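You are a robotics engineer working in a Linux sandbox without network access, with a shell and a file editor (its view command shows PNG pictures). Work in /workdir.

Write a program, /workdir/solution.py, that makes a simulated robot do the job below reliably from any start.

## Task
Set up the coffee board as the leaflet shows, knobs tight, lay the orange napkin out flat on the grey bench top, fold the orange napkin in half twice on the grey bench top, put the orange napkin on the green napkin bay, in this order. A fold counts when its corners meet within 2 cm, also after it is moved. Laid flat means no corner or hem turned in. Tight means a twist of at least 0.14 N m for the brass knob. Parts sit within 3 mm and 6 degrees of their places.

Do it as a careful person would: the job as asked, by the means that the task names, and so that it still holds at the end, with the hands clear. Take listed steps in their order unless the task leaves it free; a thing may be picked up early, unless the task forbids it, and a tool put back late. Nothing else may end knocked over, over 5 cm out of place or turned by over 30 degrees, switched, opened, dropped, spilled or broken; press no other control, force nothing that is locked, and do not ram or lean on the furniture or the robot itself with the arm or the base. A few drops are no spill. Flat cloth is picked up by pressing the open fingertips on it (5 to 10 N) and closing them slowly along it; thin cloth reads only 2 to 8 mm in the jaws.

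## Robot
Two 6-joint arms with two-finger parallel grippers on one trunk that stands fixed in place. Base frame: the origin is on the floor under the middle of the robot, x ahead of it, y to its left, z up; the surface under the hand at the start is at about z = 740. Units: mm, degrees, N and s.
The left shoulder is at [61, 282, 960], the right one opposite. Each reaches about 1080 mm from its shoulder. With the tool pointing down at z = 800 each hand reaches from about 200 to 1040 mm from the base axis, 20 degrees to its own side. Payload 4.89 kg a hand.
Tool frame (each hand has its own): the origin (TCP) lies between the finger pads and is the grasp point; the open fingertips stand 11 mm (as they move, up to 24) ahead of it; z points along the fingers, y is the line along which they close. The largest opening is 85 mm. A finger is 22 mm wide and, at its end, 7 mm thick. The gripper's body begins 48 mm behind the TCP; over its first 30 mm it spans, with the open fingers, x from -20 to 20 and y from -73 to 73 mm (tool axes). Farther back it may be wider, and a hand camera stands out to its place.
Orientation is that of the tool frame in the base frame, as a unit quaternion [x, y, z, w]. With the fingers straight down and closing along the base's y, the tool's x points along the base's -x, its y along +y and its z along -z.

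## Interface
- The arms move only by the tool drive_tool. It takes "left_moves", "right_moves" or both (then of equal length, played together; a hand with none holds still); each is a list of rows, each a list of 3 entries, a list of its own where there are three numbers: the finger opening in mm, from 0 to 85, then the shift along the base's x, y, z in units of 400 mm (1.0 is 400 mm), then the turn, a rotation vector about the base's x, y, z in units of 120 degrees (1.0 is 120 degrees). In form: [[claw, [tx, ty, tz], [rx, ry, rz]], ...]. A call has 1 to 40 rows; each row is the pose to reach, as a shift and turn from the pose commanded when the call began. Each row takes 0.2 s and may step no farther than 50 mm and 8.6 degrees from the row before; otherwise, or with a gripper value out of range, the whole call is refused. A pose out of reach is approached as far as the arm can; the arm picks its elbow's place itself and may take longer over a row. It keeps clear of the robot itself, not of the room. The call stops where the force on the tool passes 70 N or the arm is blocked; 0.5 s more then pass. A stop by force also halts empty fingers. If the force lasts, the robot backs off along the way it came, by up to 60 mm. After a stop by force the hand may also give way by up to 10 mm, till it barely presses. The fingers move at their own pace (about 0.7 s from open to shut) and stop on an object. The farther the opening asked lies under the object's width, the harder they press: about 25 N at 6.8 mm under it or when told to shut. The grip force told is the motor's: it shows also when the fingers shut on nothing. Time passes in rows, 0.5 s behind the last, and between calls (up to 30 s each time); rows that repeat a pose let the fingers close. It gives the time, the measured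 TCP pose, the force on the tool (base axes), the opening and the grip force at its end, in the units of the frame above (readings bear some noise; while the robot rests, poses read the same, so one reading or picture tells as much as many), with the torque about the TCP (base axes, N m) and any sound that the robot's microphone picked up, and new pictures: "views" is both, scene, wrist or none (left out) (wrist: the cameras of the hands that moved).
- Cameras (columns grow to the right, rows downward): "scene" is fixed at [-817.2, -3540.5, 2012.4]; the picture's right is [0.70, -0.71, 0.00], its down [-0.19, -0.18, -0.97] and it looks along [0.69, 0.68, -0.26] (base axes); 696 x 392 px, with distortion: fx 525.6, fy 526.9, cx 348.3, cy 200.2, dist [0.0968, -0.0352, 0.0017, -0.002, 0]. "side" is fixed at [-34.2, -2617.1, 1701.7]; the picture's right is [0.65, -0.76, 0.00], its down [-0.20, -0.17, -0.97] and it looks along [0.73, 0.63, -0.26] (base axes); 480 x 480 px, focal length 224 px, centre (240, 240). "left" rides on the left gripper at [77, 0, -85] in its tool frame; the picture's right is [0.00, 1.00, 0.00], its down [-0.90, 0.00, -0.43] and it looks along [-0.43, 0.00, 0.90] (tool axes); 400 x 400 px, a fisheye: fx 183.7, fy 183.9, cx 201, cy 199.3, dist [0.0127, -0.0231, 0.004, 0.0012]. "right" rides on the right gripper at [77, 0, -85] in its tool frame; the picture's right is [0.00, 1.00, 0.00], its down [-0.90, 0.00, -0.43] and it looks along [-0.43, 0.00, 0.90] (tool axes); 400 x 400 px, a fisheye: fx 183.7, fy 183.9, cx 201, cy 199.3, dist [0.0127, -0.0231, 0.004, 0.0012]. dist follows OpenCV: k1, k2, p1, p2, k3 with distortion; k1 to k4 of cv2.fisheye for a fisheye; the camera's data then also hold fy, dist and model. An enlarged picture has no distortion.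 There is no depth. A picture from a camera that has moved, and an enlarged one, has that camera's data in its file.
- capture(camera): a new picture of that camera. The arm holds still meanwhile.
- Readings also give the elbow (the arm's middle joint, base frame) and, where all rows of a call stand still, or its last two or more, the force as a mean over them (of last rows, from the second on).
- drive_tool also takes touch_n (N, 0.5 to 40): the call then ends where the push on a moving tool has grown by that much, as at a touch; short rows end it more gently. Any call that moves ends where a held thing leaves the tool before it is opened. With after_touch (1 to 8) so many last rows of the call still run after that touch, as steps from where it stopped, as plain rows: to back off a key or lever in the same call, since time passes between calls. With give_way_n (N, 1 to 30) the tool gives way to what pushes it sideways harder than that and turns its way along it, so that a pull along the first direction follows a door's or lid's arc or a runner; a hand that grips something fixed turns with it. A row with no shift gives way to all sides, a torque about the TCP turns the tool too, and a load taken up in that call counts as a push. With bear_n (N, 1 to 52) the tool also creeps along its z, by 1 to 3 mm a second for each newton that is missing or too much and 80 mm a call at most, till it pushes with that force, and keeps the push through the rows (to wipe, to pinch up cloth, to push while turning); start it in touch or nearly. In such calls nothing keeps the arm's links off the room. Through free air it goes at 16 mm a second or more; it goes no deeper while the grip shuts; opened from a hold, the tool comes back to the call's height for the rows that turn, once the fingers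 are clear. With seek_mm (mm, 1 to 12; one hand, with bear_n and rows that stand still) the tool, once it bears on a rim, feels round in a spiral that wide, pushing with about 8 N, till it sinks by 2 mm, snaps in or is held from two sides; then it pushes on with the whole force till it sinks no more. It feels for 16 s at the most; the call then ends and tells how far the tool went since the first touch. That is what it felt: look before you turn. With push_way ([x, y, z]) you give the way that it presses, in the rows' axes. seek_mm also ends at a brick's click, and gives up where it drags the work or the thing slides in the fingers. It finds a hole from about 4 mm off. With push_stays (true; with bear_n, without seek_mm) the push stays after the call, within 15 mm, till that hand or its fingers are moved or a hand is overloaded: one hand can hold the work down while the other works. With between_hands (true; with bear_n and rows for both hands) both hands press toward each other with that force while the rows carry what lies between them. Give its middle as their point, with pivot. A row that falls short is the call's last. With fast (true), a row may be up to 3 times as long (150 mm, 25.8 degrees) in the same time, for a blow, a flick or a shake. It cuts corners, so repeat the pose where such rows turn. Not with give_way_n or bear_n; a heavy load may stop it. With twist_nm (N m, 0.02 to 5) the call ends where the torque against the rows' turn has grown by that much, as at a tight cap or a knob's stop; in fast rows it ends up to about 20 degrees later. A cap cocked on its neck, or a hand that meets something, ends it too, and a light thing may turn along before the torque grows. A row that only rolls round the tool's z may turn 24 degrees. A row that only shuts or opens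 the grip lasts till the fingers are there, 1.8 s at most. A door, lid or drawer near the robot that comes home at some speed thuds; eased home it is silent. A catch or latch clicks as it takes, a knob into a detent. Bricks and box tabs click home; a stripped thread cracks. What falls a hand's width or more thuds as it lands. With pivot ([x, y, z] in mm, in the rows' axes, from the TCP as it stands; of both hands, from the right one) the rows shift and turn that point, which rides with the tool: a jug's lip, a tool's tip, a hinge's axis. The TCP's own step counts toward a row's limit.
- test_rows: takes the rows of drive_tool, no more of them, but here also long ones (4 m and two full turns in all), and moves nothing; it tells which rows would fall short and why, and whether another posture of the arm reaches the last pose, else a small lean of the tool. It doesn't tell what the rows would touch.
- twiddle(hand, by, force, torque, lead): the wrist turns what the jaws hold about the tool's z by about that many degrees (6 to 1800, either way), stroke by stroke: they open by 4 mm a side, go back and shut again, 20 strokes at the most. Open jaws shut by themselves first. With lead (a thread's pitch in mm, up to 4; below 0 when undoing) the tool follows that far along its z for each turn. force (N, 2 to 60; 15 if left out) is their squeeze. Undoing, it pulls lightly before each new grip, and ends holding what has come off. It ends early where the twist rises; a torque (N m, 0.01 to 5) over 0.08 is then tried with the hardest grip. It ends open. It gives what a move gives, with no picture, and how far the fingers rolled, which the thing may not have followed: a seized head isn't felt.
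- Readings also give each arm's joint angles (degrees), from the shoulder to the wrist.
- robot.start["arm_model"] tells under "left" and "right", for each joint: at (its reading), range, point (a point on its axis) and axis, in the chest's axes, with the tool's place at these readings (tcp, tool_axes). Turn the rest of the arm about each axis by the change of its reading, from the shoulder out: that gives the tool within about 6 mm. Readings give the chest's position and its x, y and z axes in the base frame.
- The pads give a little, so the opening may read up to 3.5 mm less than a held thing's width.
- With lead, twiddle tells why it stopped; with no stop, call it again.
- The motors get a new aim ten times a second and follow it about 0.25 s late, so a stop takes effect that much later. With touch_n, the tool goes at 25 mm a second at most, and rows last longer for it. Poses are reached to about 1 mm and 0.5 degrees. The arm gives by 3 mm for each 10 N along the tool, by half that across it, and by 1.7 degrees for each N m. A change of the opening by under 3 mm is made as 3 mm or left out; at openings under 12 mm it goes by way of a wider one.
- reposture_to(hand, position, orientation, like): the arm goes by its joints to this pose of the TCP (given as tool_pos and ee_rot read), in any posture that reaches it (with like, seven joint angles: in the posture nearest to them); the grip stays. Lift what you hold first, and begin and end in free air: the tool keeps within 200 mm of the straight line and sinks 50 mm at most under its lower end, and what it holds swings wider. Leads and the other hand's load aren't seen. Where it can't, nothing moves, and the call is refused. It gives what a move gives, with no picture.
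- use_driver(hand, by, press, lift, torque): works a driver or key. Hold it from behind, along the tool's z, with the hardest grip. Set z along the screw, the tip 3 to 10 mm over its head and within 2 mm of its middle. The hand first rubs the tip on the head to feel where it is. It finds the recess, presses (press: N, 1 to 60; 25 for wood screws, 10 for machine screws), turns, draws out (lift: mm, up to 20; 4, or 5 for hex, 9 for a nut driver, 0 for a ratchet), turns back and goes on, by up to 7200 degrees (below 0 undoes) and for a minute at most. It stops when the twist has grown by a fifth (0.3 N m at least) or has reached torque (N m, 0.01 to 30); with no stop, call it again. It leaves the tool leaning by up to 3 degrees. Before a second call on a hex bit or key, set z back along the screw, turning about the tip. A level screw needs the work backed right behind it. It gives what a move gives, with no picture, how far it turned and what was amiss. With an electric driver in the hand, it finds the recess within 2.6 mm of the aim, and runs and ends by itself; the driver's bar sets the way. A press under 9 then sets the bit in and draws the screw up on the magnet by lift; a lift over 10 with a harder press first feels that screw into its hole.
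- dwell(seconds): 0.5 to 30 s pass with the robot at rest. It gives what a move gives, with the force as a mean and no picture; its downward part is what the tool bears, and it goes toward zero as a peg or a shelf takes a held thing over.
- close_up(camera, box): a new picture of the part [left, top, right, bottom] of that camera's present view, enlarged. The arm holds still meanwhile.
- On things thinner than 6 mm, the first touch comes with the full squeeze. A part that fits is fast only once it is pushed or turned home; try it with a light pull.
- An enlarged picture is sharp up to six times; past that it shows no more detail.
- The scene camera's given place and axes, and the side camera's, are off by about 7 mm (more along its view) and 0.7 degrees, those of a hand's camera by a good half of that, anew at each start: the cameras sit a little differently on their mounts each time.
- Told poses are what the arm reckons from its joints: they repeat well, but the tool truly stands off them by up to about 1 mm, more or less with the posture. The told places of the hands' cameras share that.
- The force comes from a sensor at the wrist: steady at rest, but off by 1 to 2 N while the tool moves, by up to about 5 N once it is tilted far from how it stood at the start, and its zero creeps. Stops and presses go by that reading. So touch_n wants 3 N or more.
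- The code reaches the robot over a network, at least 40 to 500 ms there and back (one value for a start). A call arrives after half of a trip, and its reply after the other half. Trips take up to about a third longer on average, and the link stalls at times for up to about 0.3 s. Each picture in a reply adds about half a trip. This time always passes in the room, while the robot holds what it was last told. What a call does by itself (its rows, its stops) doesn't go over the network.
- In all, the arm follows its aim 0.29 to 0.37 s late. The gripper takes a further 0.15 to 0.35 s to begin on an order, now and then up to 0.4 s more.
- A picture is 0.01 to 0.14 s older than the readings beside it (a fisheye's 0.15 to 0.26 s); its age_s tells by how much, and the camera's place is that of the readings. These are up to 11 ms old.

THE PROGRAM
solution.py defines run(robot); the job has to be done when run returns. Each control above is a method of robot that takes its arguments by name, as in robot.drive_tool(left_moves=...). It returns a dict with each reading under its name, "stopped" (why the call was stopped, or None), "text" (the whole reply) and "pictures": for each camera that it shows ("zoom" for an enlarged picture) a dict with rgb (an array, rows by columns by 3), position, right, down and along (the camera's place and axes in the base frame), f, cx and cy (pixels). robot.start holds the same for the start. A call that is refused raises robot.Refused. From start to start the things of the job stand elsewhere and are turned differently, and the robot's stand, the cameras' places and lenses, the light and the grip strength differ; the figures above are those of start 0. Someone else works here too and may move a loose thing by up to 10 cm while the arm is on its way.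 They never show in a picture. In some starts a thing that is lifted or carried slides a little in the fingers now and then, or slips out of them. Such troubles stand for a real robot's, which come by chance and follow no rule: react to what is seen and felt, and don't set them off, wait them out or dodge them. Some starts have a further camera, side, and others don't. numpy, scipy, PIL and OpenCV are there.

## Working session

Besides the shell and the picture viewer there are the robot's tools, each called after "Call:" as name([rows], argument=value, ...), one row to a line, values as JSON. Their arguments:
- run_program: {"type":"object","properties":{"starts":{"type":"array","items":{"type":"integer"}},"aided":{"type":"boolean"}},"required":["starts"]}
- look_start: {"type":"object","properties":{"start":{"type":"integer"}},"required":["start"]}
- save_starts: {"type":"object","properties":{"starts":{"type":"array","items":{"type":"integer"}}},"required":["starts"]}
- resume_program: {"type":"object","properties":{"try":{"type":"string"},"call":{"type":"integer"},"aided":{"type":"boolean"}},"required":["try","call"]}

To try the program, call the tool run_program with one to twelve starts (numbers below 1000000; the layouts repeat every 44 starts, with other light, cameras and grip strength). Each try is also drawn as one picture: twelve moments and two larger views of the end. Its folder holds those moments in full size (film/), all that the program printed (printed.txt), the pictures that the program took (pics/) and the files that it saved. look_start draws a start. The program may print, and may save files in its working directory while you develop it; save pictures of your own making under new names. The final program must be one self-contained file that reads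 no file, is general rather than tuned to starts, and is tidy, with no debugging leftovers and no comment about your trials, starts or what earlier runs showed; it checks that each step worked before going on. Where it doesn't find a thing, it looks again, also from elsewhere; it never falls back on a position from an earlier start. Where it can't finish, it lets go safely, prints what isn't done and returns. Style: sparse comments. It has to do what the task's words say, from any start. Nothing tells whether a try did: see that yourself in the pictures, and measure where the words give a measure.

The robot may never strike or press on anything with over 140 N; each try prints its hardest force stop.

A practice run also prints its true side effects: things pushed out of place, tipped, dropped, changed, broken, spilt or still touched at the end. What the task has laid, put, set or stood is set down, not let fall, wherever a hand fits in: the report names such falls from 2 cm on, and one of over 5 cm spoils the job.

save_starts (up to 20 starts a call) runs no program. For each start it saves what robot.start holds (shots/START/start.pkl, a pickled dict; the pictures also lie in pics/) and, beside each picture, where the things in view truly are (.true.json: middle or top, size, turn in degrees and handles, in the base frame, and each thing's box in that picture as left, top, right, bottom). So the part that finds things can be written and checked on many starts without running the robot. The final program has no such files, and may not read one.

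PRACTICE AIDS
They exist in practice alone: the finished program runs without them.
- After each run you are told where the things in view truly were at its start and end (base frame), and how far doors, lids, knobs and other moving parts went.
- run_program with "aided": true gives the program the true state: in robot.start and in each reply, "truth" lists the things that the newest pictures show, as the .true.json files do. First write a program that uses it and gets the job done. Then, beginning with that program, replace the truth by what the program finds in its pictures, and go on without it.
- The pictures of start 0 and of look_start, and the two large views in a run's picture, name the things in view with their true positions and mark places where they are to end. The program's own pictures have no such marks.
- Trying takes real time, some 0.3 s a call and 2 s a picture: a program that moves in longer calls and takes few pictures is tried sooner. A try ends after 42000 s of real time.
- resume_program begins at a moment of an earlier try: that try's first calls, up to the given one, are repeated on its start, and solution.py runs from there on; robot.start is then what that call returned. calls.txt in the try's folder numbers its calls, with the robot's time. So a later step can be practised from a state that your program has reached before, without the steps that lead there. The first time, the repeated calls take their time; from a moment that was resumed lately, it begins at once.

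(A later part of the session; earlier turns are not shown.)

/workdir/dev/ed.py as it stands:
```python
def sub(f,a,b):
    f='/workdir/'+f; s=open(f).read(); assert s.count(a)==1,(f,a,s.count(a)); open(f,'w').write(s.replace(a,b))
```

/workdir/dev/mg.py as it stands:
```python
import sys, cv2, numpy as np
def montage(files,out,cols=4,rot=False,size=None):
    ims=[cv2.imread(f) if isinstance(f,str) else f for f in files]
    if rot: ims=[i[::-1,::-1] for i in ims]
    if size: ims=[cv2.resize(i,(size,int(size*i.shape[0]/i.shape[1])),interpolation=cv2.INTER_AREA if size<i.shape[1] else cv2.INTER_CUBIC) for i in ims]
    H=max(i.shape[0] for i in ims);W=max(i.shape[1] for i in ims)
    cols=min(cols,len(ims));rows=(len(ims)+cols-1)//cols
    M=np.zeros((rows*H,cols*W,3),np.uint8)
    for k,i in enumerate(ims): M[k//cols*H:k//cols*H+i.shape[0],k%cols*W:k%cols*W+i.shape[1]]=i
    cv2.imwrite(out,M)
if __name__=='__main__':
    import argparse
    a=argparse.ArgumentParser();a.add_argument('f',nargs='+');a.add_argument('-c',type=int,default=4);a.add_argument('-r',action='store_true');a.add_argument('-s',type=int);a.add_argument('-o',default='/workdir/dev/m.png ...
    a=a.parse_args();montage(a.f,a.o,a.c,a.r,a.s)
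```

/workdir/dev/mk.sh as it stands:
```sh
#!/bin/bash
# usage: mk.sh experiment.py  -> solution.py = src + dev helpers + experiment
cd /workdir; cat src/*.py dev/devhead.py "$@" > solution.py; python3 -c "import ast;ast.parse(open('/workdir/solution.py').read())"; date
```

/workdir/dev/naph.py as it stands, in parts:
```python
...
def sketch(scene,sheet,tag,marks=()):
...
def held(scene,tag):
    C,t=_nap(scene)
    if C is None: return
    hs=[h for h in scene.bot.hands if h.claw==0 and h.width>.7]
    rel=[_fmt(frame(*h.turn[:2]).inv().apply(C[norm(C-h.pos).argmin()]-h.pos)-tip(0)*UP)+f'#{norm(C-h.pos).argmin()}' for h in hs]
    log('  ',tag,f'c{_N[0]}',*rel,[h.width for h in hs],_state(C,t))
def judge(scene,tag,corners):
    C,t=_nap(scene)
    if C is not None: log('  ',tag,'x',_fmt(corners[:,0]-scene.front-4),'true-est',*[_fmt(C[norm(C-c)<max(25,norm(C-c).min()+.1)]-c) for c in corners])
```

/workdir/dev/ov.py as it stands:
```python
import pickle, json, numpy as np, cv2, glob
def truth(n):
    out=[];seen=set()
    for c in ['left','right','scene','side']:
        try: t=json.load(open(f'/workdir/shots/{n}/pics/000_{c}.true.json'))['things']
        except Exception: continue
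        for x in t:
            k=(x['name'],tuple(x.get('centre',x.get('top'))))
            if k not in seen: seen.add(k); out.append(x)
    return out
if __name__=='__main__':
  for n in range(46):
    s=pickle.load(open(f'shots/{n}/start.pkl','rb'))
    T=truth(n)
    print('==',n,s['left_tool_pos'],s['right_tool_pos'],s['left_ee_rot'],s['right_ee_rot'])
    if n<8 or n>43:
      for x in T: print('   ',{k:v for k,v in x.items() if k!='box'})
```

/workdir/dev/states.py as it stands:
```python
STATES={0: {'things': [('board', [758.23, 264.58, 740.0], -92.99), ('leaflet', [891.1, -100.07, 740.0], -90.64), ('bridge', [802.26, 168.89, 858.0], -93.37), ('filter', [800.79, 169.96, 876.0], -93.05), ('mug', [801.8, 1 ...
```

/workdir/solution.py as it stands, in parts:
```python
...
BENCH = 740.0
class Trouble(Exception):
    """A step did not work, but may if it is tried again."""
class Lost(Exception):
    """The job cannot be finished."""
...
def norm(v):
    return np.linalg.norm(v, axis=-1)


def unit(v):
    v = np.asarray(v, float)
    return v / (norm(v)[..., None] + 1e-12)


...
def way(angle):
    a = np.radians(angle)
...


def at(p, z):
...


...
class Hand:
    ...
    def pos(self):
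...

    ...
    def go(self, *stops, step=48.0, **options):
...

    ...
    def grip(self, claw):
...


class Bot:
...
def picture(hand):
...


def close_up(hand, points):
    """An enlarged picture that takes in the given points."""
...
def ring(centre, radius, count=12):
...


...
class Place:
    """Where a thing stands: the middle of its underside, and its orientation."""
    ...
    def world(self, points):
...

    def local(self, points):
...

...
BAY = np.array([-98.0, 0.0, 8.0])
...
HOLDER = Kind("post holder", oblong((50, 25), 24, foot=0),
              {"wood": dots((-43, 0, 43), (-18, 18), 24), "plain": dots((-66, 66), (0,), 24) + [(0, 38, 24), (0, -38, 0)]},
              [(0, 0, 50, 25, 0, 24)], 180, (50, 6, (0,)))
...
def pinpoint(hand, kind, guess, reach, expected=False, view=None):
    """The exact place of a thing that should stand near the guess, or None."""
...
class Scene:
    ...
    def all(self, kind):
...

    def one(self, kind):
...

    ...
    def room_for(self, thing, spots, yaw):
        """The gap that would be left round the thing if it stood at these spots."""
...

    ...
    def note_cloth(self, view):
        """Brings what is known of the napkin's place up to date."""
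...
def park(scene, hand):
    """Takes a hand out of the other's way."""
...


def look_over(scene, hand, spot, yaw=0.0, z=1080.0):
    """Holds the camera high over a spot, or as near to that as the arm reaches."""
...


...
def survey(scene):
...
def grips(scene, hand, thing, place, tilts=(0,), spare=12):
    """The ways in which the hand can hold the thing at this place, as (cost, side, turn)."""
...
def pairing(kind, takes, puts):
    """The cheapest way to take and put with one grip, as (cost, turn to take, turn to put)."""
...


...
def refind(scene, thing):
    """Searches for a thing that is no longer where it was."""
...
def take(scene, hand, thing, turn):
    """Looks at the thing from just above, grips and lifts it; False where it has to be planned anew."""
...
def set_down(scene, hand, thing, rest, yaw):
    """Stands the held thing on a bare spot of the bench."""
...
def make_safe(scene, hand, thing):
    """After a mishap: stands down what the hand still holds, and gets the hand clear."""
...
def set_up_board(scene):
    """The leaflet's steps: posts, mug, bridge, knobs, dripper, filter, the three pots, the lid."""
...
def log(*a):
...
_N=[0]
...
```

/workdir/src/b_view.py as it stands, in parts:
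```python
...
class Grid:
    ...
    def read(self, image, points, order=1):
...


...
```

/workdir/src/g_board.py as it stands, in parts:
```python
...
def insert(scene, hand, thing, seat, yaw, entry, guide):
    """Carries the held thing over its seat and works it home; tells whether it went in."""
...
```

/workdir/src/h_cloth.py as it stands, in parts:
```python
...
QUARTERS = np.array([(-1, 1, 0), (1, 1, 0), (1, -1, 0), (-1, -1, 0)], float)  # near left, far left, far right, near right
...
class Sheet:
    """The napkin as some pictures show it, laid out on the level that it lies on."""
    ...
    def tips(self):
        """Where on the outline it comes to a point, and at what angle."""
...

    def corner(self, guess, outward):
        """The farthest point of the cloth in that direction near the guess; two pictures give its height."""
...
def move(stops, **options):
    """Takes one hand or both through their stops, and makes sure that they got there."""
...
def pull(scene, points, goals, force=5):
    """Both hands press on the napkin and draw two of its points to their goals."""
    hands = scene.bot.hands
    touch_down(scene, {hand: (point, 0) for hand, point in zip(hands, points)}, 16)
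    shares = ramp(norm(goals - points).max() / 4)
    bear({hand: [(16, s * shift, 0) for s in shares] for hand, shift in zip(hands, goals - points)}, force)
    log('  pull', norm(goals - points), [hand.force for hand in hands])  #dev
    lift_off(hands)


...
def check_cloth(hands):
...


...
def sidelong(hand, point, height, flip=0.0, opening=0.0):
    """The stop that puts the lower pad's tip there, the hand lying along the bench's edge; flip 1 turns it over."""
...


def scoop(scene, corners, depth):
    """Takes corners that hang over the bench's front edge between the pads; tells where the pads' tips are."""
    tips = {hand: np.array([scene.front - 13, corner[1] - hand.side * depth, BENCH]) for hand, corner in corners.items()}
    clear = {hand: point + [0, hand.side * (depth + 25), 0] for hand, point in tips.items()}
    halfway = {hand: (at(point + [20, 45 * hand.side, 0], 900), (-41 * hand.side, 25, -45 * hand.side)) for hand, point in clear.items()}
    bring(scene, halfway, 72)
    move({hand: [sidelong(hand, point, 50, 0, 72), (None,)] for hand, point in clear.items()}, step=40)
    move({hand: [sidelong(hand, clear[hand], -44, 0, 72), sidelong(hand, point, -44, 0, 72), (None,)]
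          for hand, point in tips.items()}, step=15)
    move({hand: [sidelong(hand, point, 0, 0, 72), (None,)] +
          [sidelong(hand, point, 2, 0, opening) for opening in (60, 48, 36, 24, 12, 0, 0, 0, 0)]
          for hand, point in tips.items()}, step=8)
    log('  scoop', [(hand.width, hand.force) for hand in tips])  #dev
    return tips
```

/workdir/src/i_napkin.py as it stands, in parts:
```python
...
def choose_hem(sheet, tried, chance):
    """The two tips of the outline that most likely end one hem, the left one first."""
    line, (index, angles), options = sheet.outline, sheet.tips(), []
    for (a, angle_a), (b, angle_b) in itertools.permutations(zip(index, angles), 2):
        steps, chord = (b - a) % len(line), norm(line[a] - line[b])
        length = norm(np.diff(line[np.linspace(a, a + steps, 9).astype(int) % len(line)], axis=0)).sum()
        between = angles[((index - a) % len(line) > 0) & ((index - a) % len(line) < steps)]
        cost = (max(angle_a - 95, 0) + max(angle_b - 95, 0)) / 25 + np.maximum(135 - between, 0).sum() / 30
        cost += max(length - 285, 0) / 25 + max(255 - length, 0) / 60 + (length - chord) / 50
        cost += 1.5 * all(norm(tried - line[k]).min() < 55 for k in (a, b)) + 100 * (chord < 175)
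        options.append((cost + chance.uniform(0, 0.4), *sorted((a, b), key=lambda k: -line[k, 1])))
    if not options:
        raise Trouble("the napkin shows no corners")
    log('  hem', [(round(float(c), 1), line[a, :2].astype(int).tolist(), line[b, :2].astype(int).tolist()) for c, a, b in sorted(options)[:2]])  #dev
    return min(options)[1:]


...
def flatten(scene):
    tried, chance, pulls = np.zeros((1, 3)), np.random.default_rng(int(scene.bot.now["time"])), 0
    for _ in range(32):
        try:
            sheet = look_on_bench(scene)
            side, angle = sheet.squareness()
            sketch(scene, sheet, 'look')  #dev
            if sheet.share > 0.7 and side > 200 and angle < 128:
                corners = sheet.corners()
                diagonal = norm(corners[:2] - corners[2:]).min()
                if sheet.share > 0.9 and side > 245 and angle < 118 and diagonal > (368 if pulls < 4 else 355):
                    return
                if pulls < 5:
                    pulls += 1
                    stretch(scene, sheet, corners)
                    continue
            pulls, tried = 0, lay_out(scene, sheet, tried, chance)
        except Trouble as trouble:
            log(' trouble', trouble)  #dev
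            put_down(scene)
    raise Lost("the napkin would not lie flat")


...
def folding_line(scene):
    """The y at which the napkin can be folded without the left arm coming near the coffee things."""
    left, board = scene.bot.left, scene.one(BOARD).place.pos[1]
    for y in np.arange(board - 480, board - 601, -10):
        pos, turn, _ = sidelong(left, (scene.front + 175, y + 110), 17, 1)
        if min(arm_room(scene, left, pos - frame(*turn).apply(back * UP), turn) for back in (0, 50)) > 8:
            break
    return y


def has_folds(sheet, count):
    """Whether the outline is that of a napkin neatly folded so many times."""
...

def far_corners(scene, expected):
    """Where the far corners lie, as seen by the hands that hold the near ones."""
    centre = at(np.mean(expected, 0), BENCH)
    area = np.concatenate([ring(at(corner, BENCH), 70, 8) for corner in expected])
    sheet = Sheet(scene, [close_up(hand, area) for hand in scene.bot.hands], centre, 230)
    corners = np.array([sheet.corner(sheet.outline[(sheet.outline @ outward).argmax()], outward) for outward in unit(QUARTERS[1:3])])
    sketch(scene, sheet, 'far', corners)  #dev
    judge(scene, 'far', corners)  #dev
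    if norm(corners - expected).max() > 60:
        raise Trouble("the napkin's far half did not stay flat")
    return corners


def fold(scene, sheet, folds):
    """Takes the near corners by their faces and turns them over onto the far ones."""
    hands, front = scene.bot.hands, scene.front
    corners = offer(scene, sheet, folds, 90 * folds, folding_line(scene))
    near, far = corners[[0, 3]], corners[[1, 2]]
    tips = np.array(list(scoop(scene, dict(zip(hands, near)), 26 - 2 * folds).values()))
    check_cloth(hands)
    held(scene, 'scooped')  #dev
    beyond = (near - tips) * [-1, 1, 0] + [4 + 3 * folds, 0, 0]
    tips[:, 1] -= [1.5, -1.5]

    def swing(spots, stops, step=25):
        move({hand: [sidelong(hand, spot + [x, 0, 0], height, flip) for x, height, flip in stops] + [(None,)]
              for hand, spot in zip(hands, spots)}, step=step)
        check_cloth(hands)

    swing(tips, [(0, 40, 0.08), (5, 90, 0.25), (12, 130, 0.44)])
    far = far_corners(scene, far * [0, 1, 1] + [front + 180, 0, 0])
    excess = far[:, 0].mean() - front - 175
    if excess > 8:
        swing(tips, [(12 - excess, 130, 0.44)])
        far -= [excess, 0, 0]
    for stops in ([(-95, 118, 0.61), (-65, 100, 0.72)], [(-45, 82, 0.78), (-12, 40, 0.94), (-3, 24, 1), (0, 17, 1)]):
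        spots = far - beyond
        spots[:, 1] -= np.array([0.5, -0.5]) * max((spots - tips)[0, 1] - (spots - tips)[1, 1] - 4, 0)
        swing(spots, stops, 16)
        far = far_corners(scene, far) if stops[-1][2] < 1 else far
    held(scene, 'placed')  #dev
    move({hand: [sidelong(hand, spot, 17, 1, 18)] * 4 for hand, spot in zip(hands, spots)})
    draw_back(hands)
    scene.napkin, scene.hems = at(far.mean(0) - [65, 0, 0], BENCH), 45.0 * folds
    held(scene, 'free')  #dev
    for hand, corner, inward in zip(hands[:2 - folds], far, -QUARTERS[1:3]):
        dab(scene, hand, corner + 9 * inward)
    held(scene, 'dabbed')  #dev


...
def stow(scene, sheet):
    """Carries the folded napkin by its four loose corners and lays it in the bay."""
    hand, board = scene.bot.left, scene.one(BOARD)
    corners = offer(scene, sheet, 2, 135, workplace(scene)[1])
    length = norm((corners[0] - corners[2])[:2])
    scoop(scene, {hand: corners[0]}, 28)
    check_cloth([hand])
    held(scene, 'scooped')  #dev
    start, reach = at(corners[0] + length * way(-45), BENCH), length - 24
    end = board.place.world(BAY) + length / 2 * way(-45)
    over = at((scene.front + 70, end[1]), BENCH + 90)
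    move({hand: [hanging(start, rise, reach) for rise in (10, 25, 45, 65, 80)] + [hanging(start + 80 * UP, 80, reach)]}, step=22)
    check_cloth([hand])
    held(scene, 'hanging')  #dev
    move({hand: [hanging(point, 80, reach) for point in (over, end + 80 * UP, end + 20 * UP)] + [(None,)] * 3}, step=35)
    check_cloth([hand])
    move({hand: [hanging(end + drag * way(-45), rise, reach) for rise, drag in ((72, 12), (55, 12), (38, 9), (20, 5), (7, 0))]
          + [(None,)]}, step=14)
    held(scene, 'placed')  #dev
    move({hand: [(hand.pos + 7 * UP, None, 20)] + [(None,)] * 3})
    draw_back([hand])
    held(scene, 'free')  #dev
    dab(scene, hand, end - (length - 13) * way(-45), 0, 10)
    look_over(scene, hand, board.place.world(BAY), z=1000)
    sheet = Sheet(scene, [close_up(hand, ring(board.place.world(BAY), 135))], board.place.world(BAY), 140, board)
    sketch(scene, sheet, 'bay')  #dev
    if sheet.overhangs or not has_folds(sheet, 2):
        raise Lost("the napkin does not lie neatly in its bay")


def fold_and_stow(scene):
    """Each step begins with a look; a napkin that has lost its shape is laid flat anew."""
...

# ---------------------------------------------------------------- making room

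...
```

View /workdir/dev/m.png

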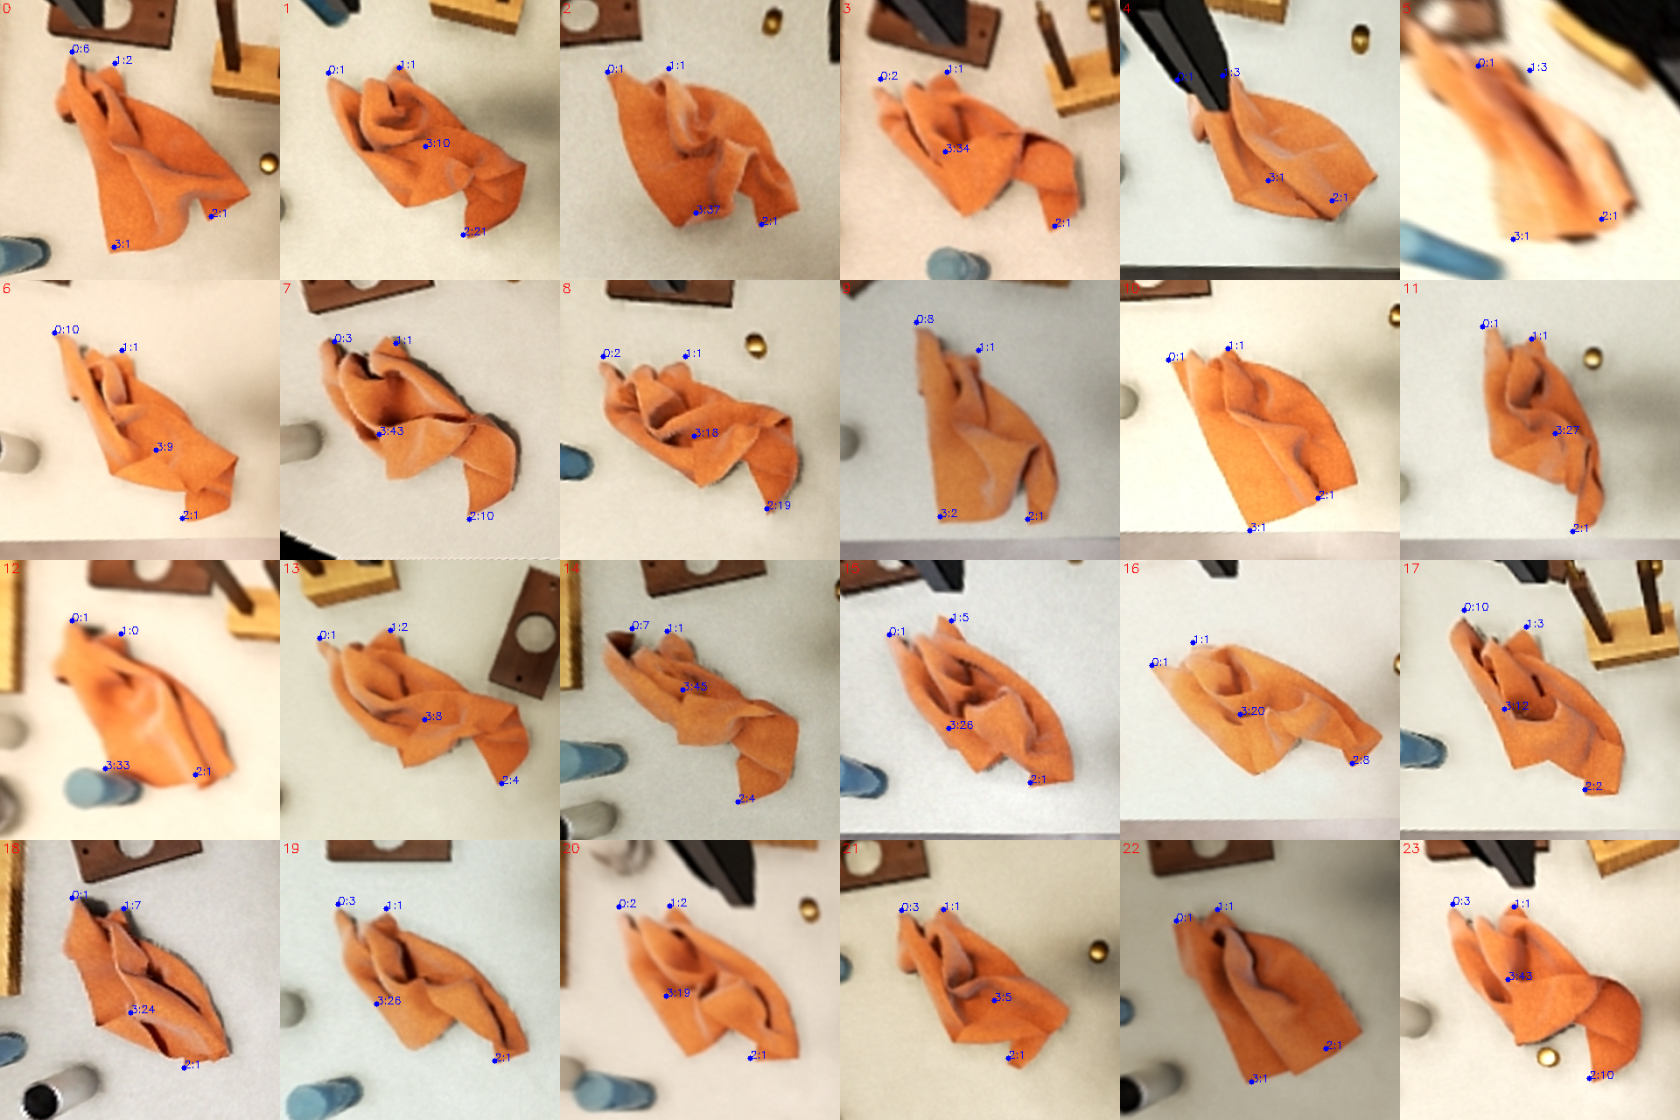

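```bash
cd /workdir && python3 - <<'E'
import sys; sys.path.insert(0,'/workdir/dev')
from ov import truth
import numpy as np
R=[]
for n in range(44):
    T=truth(n); g=lambda k:[t for t in T if t['name']==k]
    b=g('coffee board')[0]['centre']; nap=g('orange napkin')[0]
    C=np.array(nap['corners']); P=np.mean([p['centre'] for p in g('stand post')],0)
    R.append([C[:,0].min()-b[0],C[:,0].max()-b[0],C[:,1].min()-b[1],C[:,1].max()-b[1],nap['lies_open'],nap['centre'][0]-b[0],nap['centre'][1]-b[1]])
np.set_printoptions(precision=2,suppress=True)
print(np.min(R,0),np.median(R,0),np.max(R,0),sep='\n'); print(g('grey bench top'),g('green napkin bay'))
print([(n,int(r[3])) for n,r in enumerate(R) if r[3]>-250])
E
python3 -c "
exec(open('/workdir/dev/states.py').read())
for s in STATES: print(s,STATES[s]['fronts'],[t for t in STATES[s]['things'] if t[0] in('board','leaflet','post holder')])"
```

```text
[-280.   -100.   -570.   -379.      0.25 -172.   -453.  ]
[-222.   -33.  -501.5 -295.     0.3 -123.  -391.5]
[-177.     14.   -418.   -217.      0.38  -83.   -306.  ]
[{'name': 'grey bench top', 'top': [780.0, 150.0, 740.0], 'size': [1290.0, 710.0], 'yaw': -90.0}] [{'name': 'green napkin bay', 'top': [699.0, 457.0, 748.0], 'size': [178.0, 180.0], 'yaw': -85.0}]
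[(3, -235), (12, -247), (32, -240), (33, -217), (41, -249)]
0 [471.0] [('board', [758.23, 264.58, 740.0], -92.99), ('leaflet', [891.1, -100.07, 740.0], -90.64), ('post holder', [747.48, -239.39, 740.0], 81.63)]
4 [522.0] [('board', [783.5, 248.59, 740.0], -90.71), ('leaflet', [915.3, 32.54, 740.0], -106.11), ('post holder', [845.67, -161.34, 740.0], 78.61)]
11 [421.0] [('board', [706.99, 404.76, 740.0], -92.06), ('leaflet', [902.49, 13.16, 740.0], -86.11), ('post holder', [882.22, -101.59, 740.0], 104.79)]
6 [471.0] [('board', [743.83, 375.47, 740.0], -92.55), ('leaflet', [930.23, 8.12, 740.0], -86.95), ('post holder', [818.46, -98.3, 740.0], 62.53)]
5 [472.0] [('board', [751.87, 283.37, 740.0], -91.51), ('leaflet', [923.05, -62.54, 740.0], -91.22), ('post holder', [770.76, -206.18, 740.0], 56.49)]
35 [421.0] [('board', [722.19, 315.34, 740.0], -90.91), ('leaflet', [843.8, -112.14, 740.0], -93.79), ('post holder', [673.61, -189.37, 740.0], 88.79)]
```

```bash
cd /workdir && grep -E '^s[0-9]+ .* look sh (0\.[89]|1\.)' runs/054_start11/log.txt | sed -E 's/ t[0-9]+ c[0-9]+ look//; s/yaw .* sq/sq/; s/size [^ ]* //' | cut -c1-120 | awk 'NR%2==1' | head -48
```

```text
s1 sh 0.96 sq [254,117] | open 0.94 sides [260,261,254,269] diag 375 365 z [1,4,12,2]
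s3 sh 0.95 sq [247,118] | open 0.93 sides [259,255,268,274] diag 385 362 z [1,4,10,2]
s5 sh 0.99 sq [258,120] | open 0.97 sides [260,268,270,275] diag 390 368 z [1,4,11,2]
s22 sh 0.93 sq [242,137] | open 0.92 sides [244,266,250,269] diag 376 352 z [3,1,1,3]
s26 sh 0.92 sq [242,131] | open 0.92 sides [257,262,238,255] diag 358 358 z [1,1,1,1]
s32 sh 0.85 sq [224,132] | open 0.85 sides [210,268,262,262] diag 371 336 z [1,1,1,2]
s39 sh 0.89 sq [229,135] | open 0.88 sides [245,265,264,238] diag 370 344 z [1,1,1,2]
s46 sh 0.87 sq [227,133] | open 0.86 sides [235,268,262,236] diag 370 335 z [1,1,1,1]
s62 sh 0.89 sq [244,104] | open 0.89 sides [238,244,255,271] diag 379 331 z [1,1,1,15]
s64 sh 0.93 sq [250,109] | open 0.92 sides [248,255,262,268] diag 361 370 z [1,1,1,8]
s66 sh 0.96 sq [250,114] | open 0.95 sides [253,254,268,273] diag 375 365 z [1,1,1,8]
s82 sh 0.96 sq [254,118] | open 0.94 sides [257,257,269,263] diag 368 372 z [1,9,4,1]
s84 sh 0.98 sq [257,118] | open 0.97 sides [260,259,272,268] diag 376 373 z [1,10,4,1]
s86 sh 1.00 sq [260,117] | open 0.98 sides [263,262,273,271] diag 383 373 z [1,9,3,1]
s101 sh 0.92 sq [224,128] | open 0.9 sides [243,211,259,265] diag 332 358 z [1,1,1,9]
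s106 sh 0.86 sq [226,110] | open 0.86 sides [252,248,207,256] diag 341 340 z [1,1,1,5]
s108 sh 0.88 sq [232,105] | open 0.88 sides [261,249,215,262] diag 344 354 z [1,1,1,6]
s110 sh 0.88 sq [233,104] | open 0.88 sides [263,254,214,266] diag 347 356 z [1,1,1,6]
s115 sh 0.98 sq [261,104] | open 0.96 sides [272,268,266,272] diag 378 385 z [1,1,1,6]
s132 sh 0.88 sq [224,128] | open 0.86 sides [212,258,270,263] diag 326 379 z [1,16,3,1]
s134 sh 0.92 sq [224,127] | open 0.9 sides [218,263,274,267] diag 344 376 z [1,16,1,1]
s136 sh 0.91 sq [227,121] | open 0.9 sides [216,253,275,267] diag 347 365 z [1,13,1,1]
s139 sh 0.96 sq [252,114] | open 0.94 sides [262,255,274,269] diag 373 375 z [1,16,2,1]
s141 sh 0.98 sq [254,121] | open 0.97 sides [266,256,272,273] diag 383 370 z [1,17,3,1]
```

```bash
cd /workdir && d=runs/054_start11; python3 dev/mg.py $(grep -E '^s[0-9]+ .* look sh (0\.9|1\.)' $d/log.txt | awk 'NR%3==1{printf "'$d'/s%02d_look.png ",substr($1,2)}') -c 7 -s 240
```

```text
(no output)
```

View /workdir/dev/m.png

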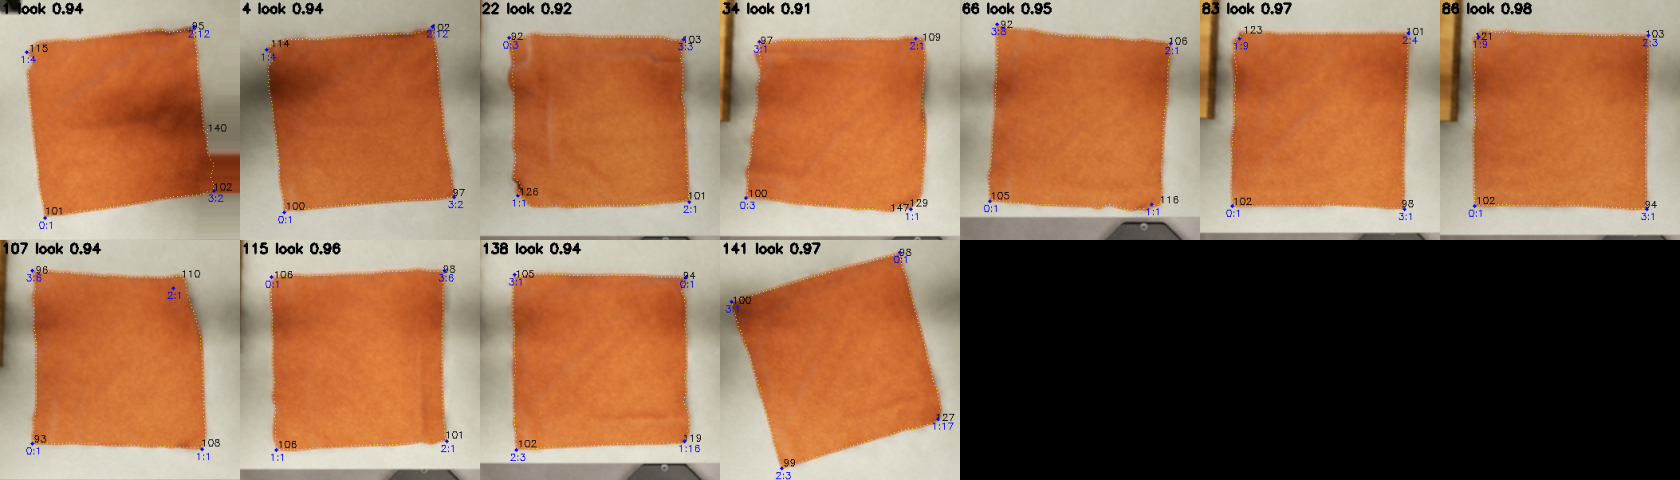

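```bash
cd /workdir && grep -E '^s107 ' runs/054_start11/log.txt | cut -c1-170; cat > /tmp/e.py <<'E'
import sys; sys.path.insert(0,'/workdir/dev')
from ed import sub
N='src/i_napkin.py'; H='src/h_cloth.py'
sub(N,"""        cost += 1.5 * all(norm(tried - line[k]).min() < 55 for k in (a, b)) + 100 * (chord < 175)
""","""        cost += 1.5 * all(norm(tried - line[k]).min() < 55 for k in (a, b)) + 100 * (chord < 175)
        cost += np.interp(sheet.share, (0.4, 0.8), (0.2, 4)) * (abs(line[a, 1] - line[b, 1]) < 0.43 * chord)
""")
sub(N,"""            if sheet.share > 0.7 and side > 200 and angle < 128:
                corners = sheet.corners()
                diagonal = norm(corners[:2] - corners[2:]).min()
                if sheet.share > 0.9 and side > 245 and angle < 118 and diagonal > (368 if pulls < 4 else 355):
                    return
                if pulls < 5:
""","""            if sheet.share > 0.7 and side > 200 and angle < 140:
                corners = sheet.corners()
                diagonal = norm(corners[:2] - corners[2:]).min()
                if sheet.share > 0.94 and side > 248 and angle < 124 and diagonal > (362 if pulls < 4 else 355):
                    return
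                if pulls < (5 if side > 238 else 2):
""")
sub(N,"(scene.front + 175, y + 110)","(scene.front + 185, y + 110)")
a=open('/workdir/'+N).read(); i=a.index('def far_corners'); j=a.index('def fold(')
sub(N,a[i:j],'''def far_corners(scene, expected):
    """Where the far corners lie, as seen by the hands that hold the near ones."""
    area = np.concatenate([ring(corner, 70, 8) for corner in expected])
    sheet = Sheet(scene, [close_up(hand, area) for hand in scene.bot.hands], expected.mean(0), 230)
    corners = np.array([sheet.corner(guess, outward) for guess, outward in zip(expected, unit(QUARTERS[1:3]))])
    sketch(scene, sheet, 'far', corners)  #dev
    judge(scene, 'expected', expected)  #dev
    judge(scene, 'far', corners)  #dev
    return corners


''')
a=open('/workdir/'+N).read(); i=a.index('    swing(tips, [(0, 40, 0.08)'); j=a.index("    held(scene, 'placed')  #dev\n    move({hand: [sidelong(hand, spot, 17")
sub(N,a[i:j],'''    def landing(far):
        spots = far - beyond
        spots[:, 1] -= np.array([0.5, -0.5]) * max((spots - tips)[0, 1] - (spots - tips)[1, 1] - 4, 0)
        return spots * [1, 1, 0]

    swing(tips, [(0, 40, 0.08), (2, 90, 0.25), (2, 130, 0.44)])
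    far = np.array([at(corner, BENCH) for corner in far]) - [58 + 18 * folds, 0, 0]
    swing(landing(far), [(-95, 118, 0.61), (-65, 100, 0.72)], 16)
    far = far_corners(scene, far)
    spots = landing(far)
    swing(spots, [(-45, 82, 0.78), (-12, 40, 0.94), (-3, 24, 1), (0, 17, 1)], 16)
''')
sub(N,"""    hands, front = scene.bot.hands, scene.front
    corners = offer""","""    hands = scene.bot.hands
    corners = offer""")
sub(N,"""26 - 2 * folds).values()))
    check_cloth(hands)
""","""26 - 2 * folds).values()))
""")
sub(N,"""    scoop(scene, {hand: corners[0]}, 28)
    check_cloth([hand])
""","""    scoop(scene, {hand: corners[0]}, 28)
""")
sub(H,"""    log('  scoop', [(hand.width, hand.force) for hand in tips])  #dev
""","""    log('  scoop', [(hand.width, hand.force) for hand in tips])  #dev
    if not all(map(has_cloth, tips)):
        move({hand: [sidelong(hand, point, 0, 0, 72)] * 4 + [sidelong(hand, point, -30, 0, 72)] for hand, point in tips.items()}, step=15)
        raise Trouble("a corner of the napkin missed the pads")
""")
sub(N,"end = board.place.world(BAY) + length / 2 * way(-45)","end = board.place.world(BAY) + length / 2 * way(-45) + [6, -12, 0]")
sub(N,"""    if sheet.overhangs or not has_folds(sheet, 2):
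        raise Lost""","""    log('  bay', board.place.local(sheet.place.pos) - BAY, sheet.overhangs)  #dev
    if norm((board.place.local(sheet.place.pos) - BAY)[:2]) > 25 or not has_folds(sheet, 2):
        raise Lost""")
a=open('/workdir/'+N).read(); i=a.index('# ---------------------------------------------------------------- making room')
open('/workdir/'+N,'w').write(a[:i].rstrip('\n')+'\n\n\n')
open('/workdir/src/j_job.py','w').write('''# ---------------------------------------------------------------- the whole job

def move_holder(scene, rests):
    """Stands the empty post holder on the handiest of these places; tells where it was taken from."""
    holder, origin, tilts = scene.one(HOLDER), None, (0, 15, 30)
    for _ in range(6):
        options = [(*pairing(HOLDER, grips(scene, hand, holder, holder.place, tilts), grips(scene, hand, holder, rest, tilts)), hand, rest)
                   for hand in scene.bot.hands for rest in rests]
        _, *turns, hand, rest = min(options, key=lambda option: option[0], default=(0, None, None))
        if not turns:
            break
        try:
            park(scene, hand.other)
            if take(scene, hand, holder, turns[0]):
                origin = origin or holder.place
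                set_down(scene, hand, holder, rest, turns[1][0])
                holder.place = pinpoint(hand, HOLDER, holder.place, 8, True) or holder.place
                log('holder at', holder.place.pos, holder.place.yaw, 'for', rest.pos, rest.yaw, 'from', origin.pos, origin.yaw)  #dev
                if norm(holder.place.pos - rest.pos) < 15:
                    return origin
        except Trouble as trouble:
            log(' trouble', trouble)  #dev
            make_safe(scene, hand, holder)
    raise Lost("the post holder could not be moved")


def clear_bench(scene):
    """Sets the post holder aside if it stands where the napkin is to lie; tells where it stood."""
    holder, line = scene.one(HOLDER), scene.front + 350
    look_over(scene, scene.bot.right, holder.place.pos - [60, 0, 0])
    scene.note_cloth(picture(scene.bot.right))
    place = pinpoint(scene.bot.right, HOLDER, holder.place, 12, True)
    if place is None:
        refind(scene, holder)
    else:
        holder.place = place
    depth = np.ptp(holder.place.world(HOLDER.shell)[:, 0]) / 2
    if holder.place.pos[0] - depth > line:
        return None
    spots = [at((line + depth + 10, holder.place.pos[1] - by), BENCH) for by in range(0, 250, 50)]
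    return move_holder(scene, [Place(spot, holder.place.yaw) for spot in spots if scene.room_for(holder, spot, holder.place.yaw) > 15])


def let_go(scene):
    """Lowers whatever a hand still holds until it bears, opens the hand and takes it up."""
    for hand in scene.bot.hands:
        if hand.claw <= hand.width - 0.7 and hand.pos[2] < 1150:
            hand.go((at(hand.pos, BENCH + 30),), step=5, touch_n=5)
        hand.grip(min(hand.width + 16, 85))
        hand.go((at(hand.pos, max(hand.pos[2], 1000)),), (None, (0, 0), 85), step=20)


def run(robot):
    scene, home = Scene(Bot(robot)), None
    undone = ["setting up the coffee board", "laying the napkin flat, folding it and putting it on its bay"]
    try:
        survey(scene)
        set_up_board(scene)
        board_done(scene)  #dev
        undone.pop(0)
        home = clear_bench(scene)
        fold_and_stow(scene)
        log('NAPKIN DONE', scene.bot.now['time'])  #dev
        undone.pop(0)
    except (Trouble, Lost) as reason:
        log('TROUBLE', repr(reason))  #dev
        print(f"Not done: {'; '.join(undone)} ({reason}).")
        let_go(scene)
    try:
        if home is not None:
            scene.cloth = np.zeros((0, 3))
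            move_holder(scene, [home])
        for hand in scene.bot.hands:
            park(scene, hand)
    except (Trouble, Lost) as reason:
        log('TROUBLE', repr(reason))  #dev
        print(f"Not done: tidying up ({reason}).")
        let_go(scene)
''')
E
python3 /tmp/e.py && cat >> dev/naph.py <<'E'
class Capped(Exception): pass
_CAP=[1e9]; _trace0=trace
def trace(bot,name,args,reply):
    _trace0(bot,name,args,reply)
    if bot.now['time']>_CAP[0]: log('CAPPED'); raise Capped()
def board_done(sc):
    b=sc.bot; log('BOARD DONE',b.now['time'],f'c{_N[0]}'); _CAP[0]=b.now['time']+_NAPCAP
    log('STATE',repr(dict(things=[(t.kind.name,t.place.pos.round(2).tolist(),round(float(t.place.yaw),2)) for t in sc.things],fronts=[float(sc.front)],hands=[(h.mount.round(3).tolist(),h.white.tolist()) for h in b.hands])))
_NAPCAP=1100
E
cat > dev/full.py <<'E'
import traceback
_run=run
def run(robot):
    _CAP[0]=1700
    try: _run(robot)
    except Exception as e: log('CRASH',traceback.format_exc()[-900:] if not isinstance(e,Capped) else 'capped')
E
dev/mk.sh dev/naph.py dev/full.py; python3 -m pyflakes solution.py 2>/dev/null | head; python3 -c "exec(open('/workdir/solution.py').read())"; df -h /workdir | tail -1
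```

```text
s107 t3003 c622 look sh 0.94 size [276,270] yaw -0 at [611,28] sq [231,108] | open 0.94 sides [267,258,220,271] diag 331 384 z [1,1,1,6]
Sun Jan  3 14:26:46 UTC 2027
/dev/vda        252G  4.2G   77G   6% /
```

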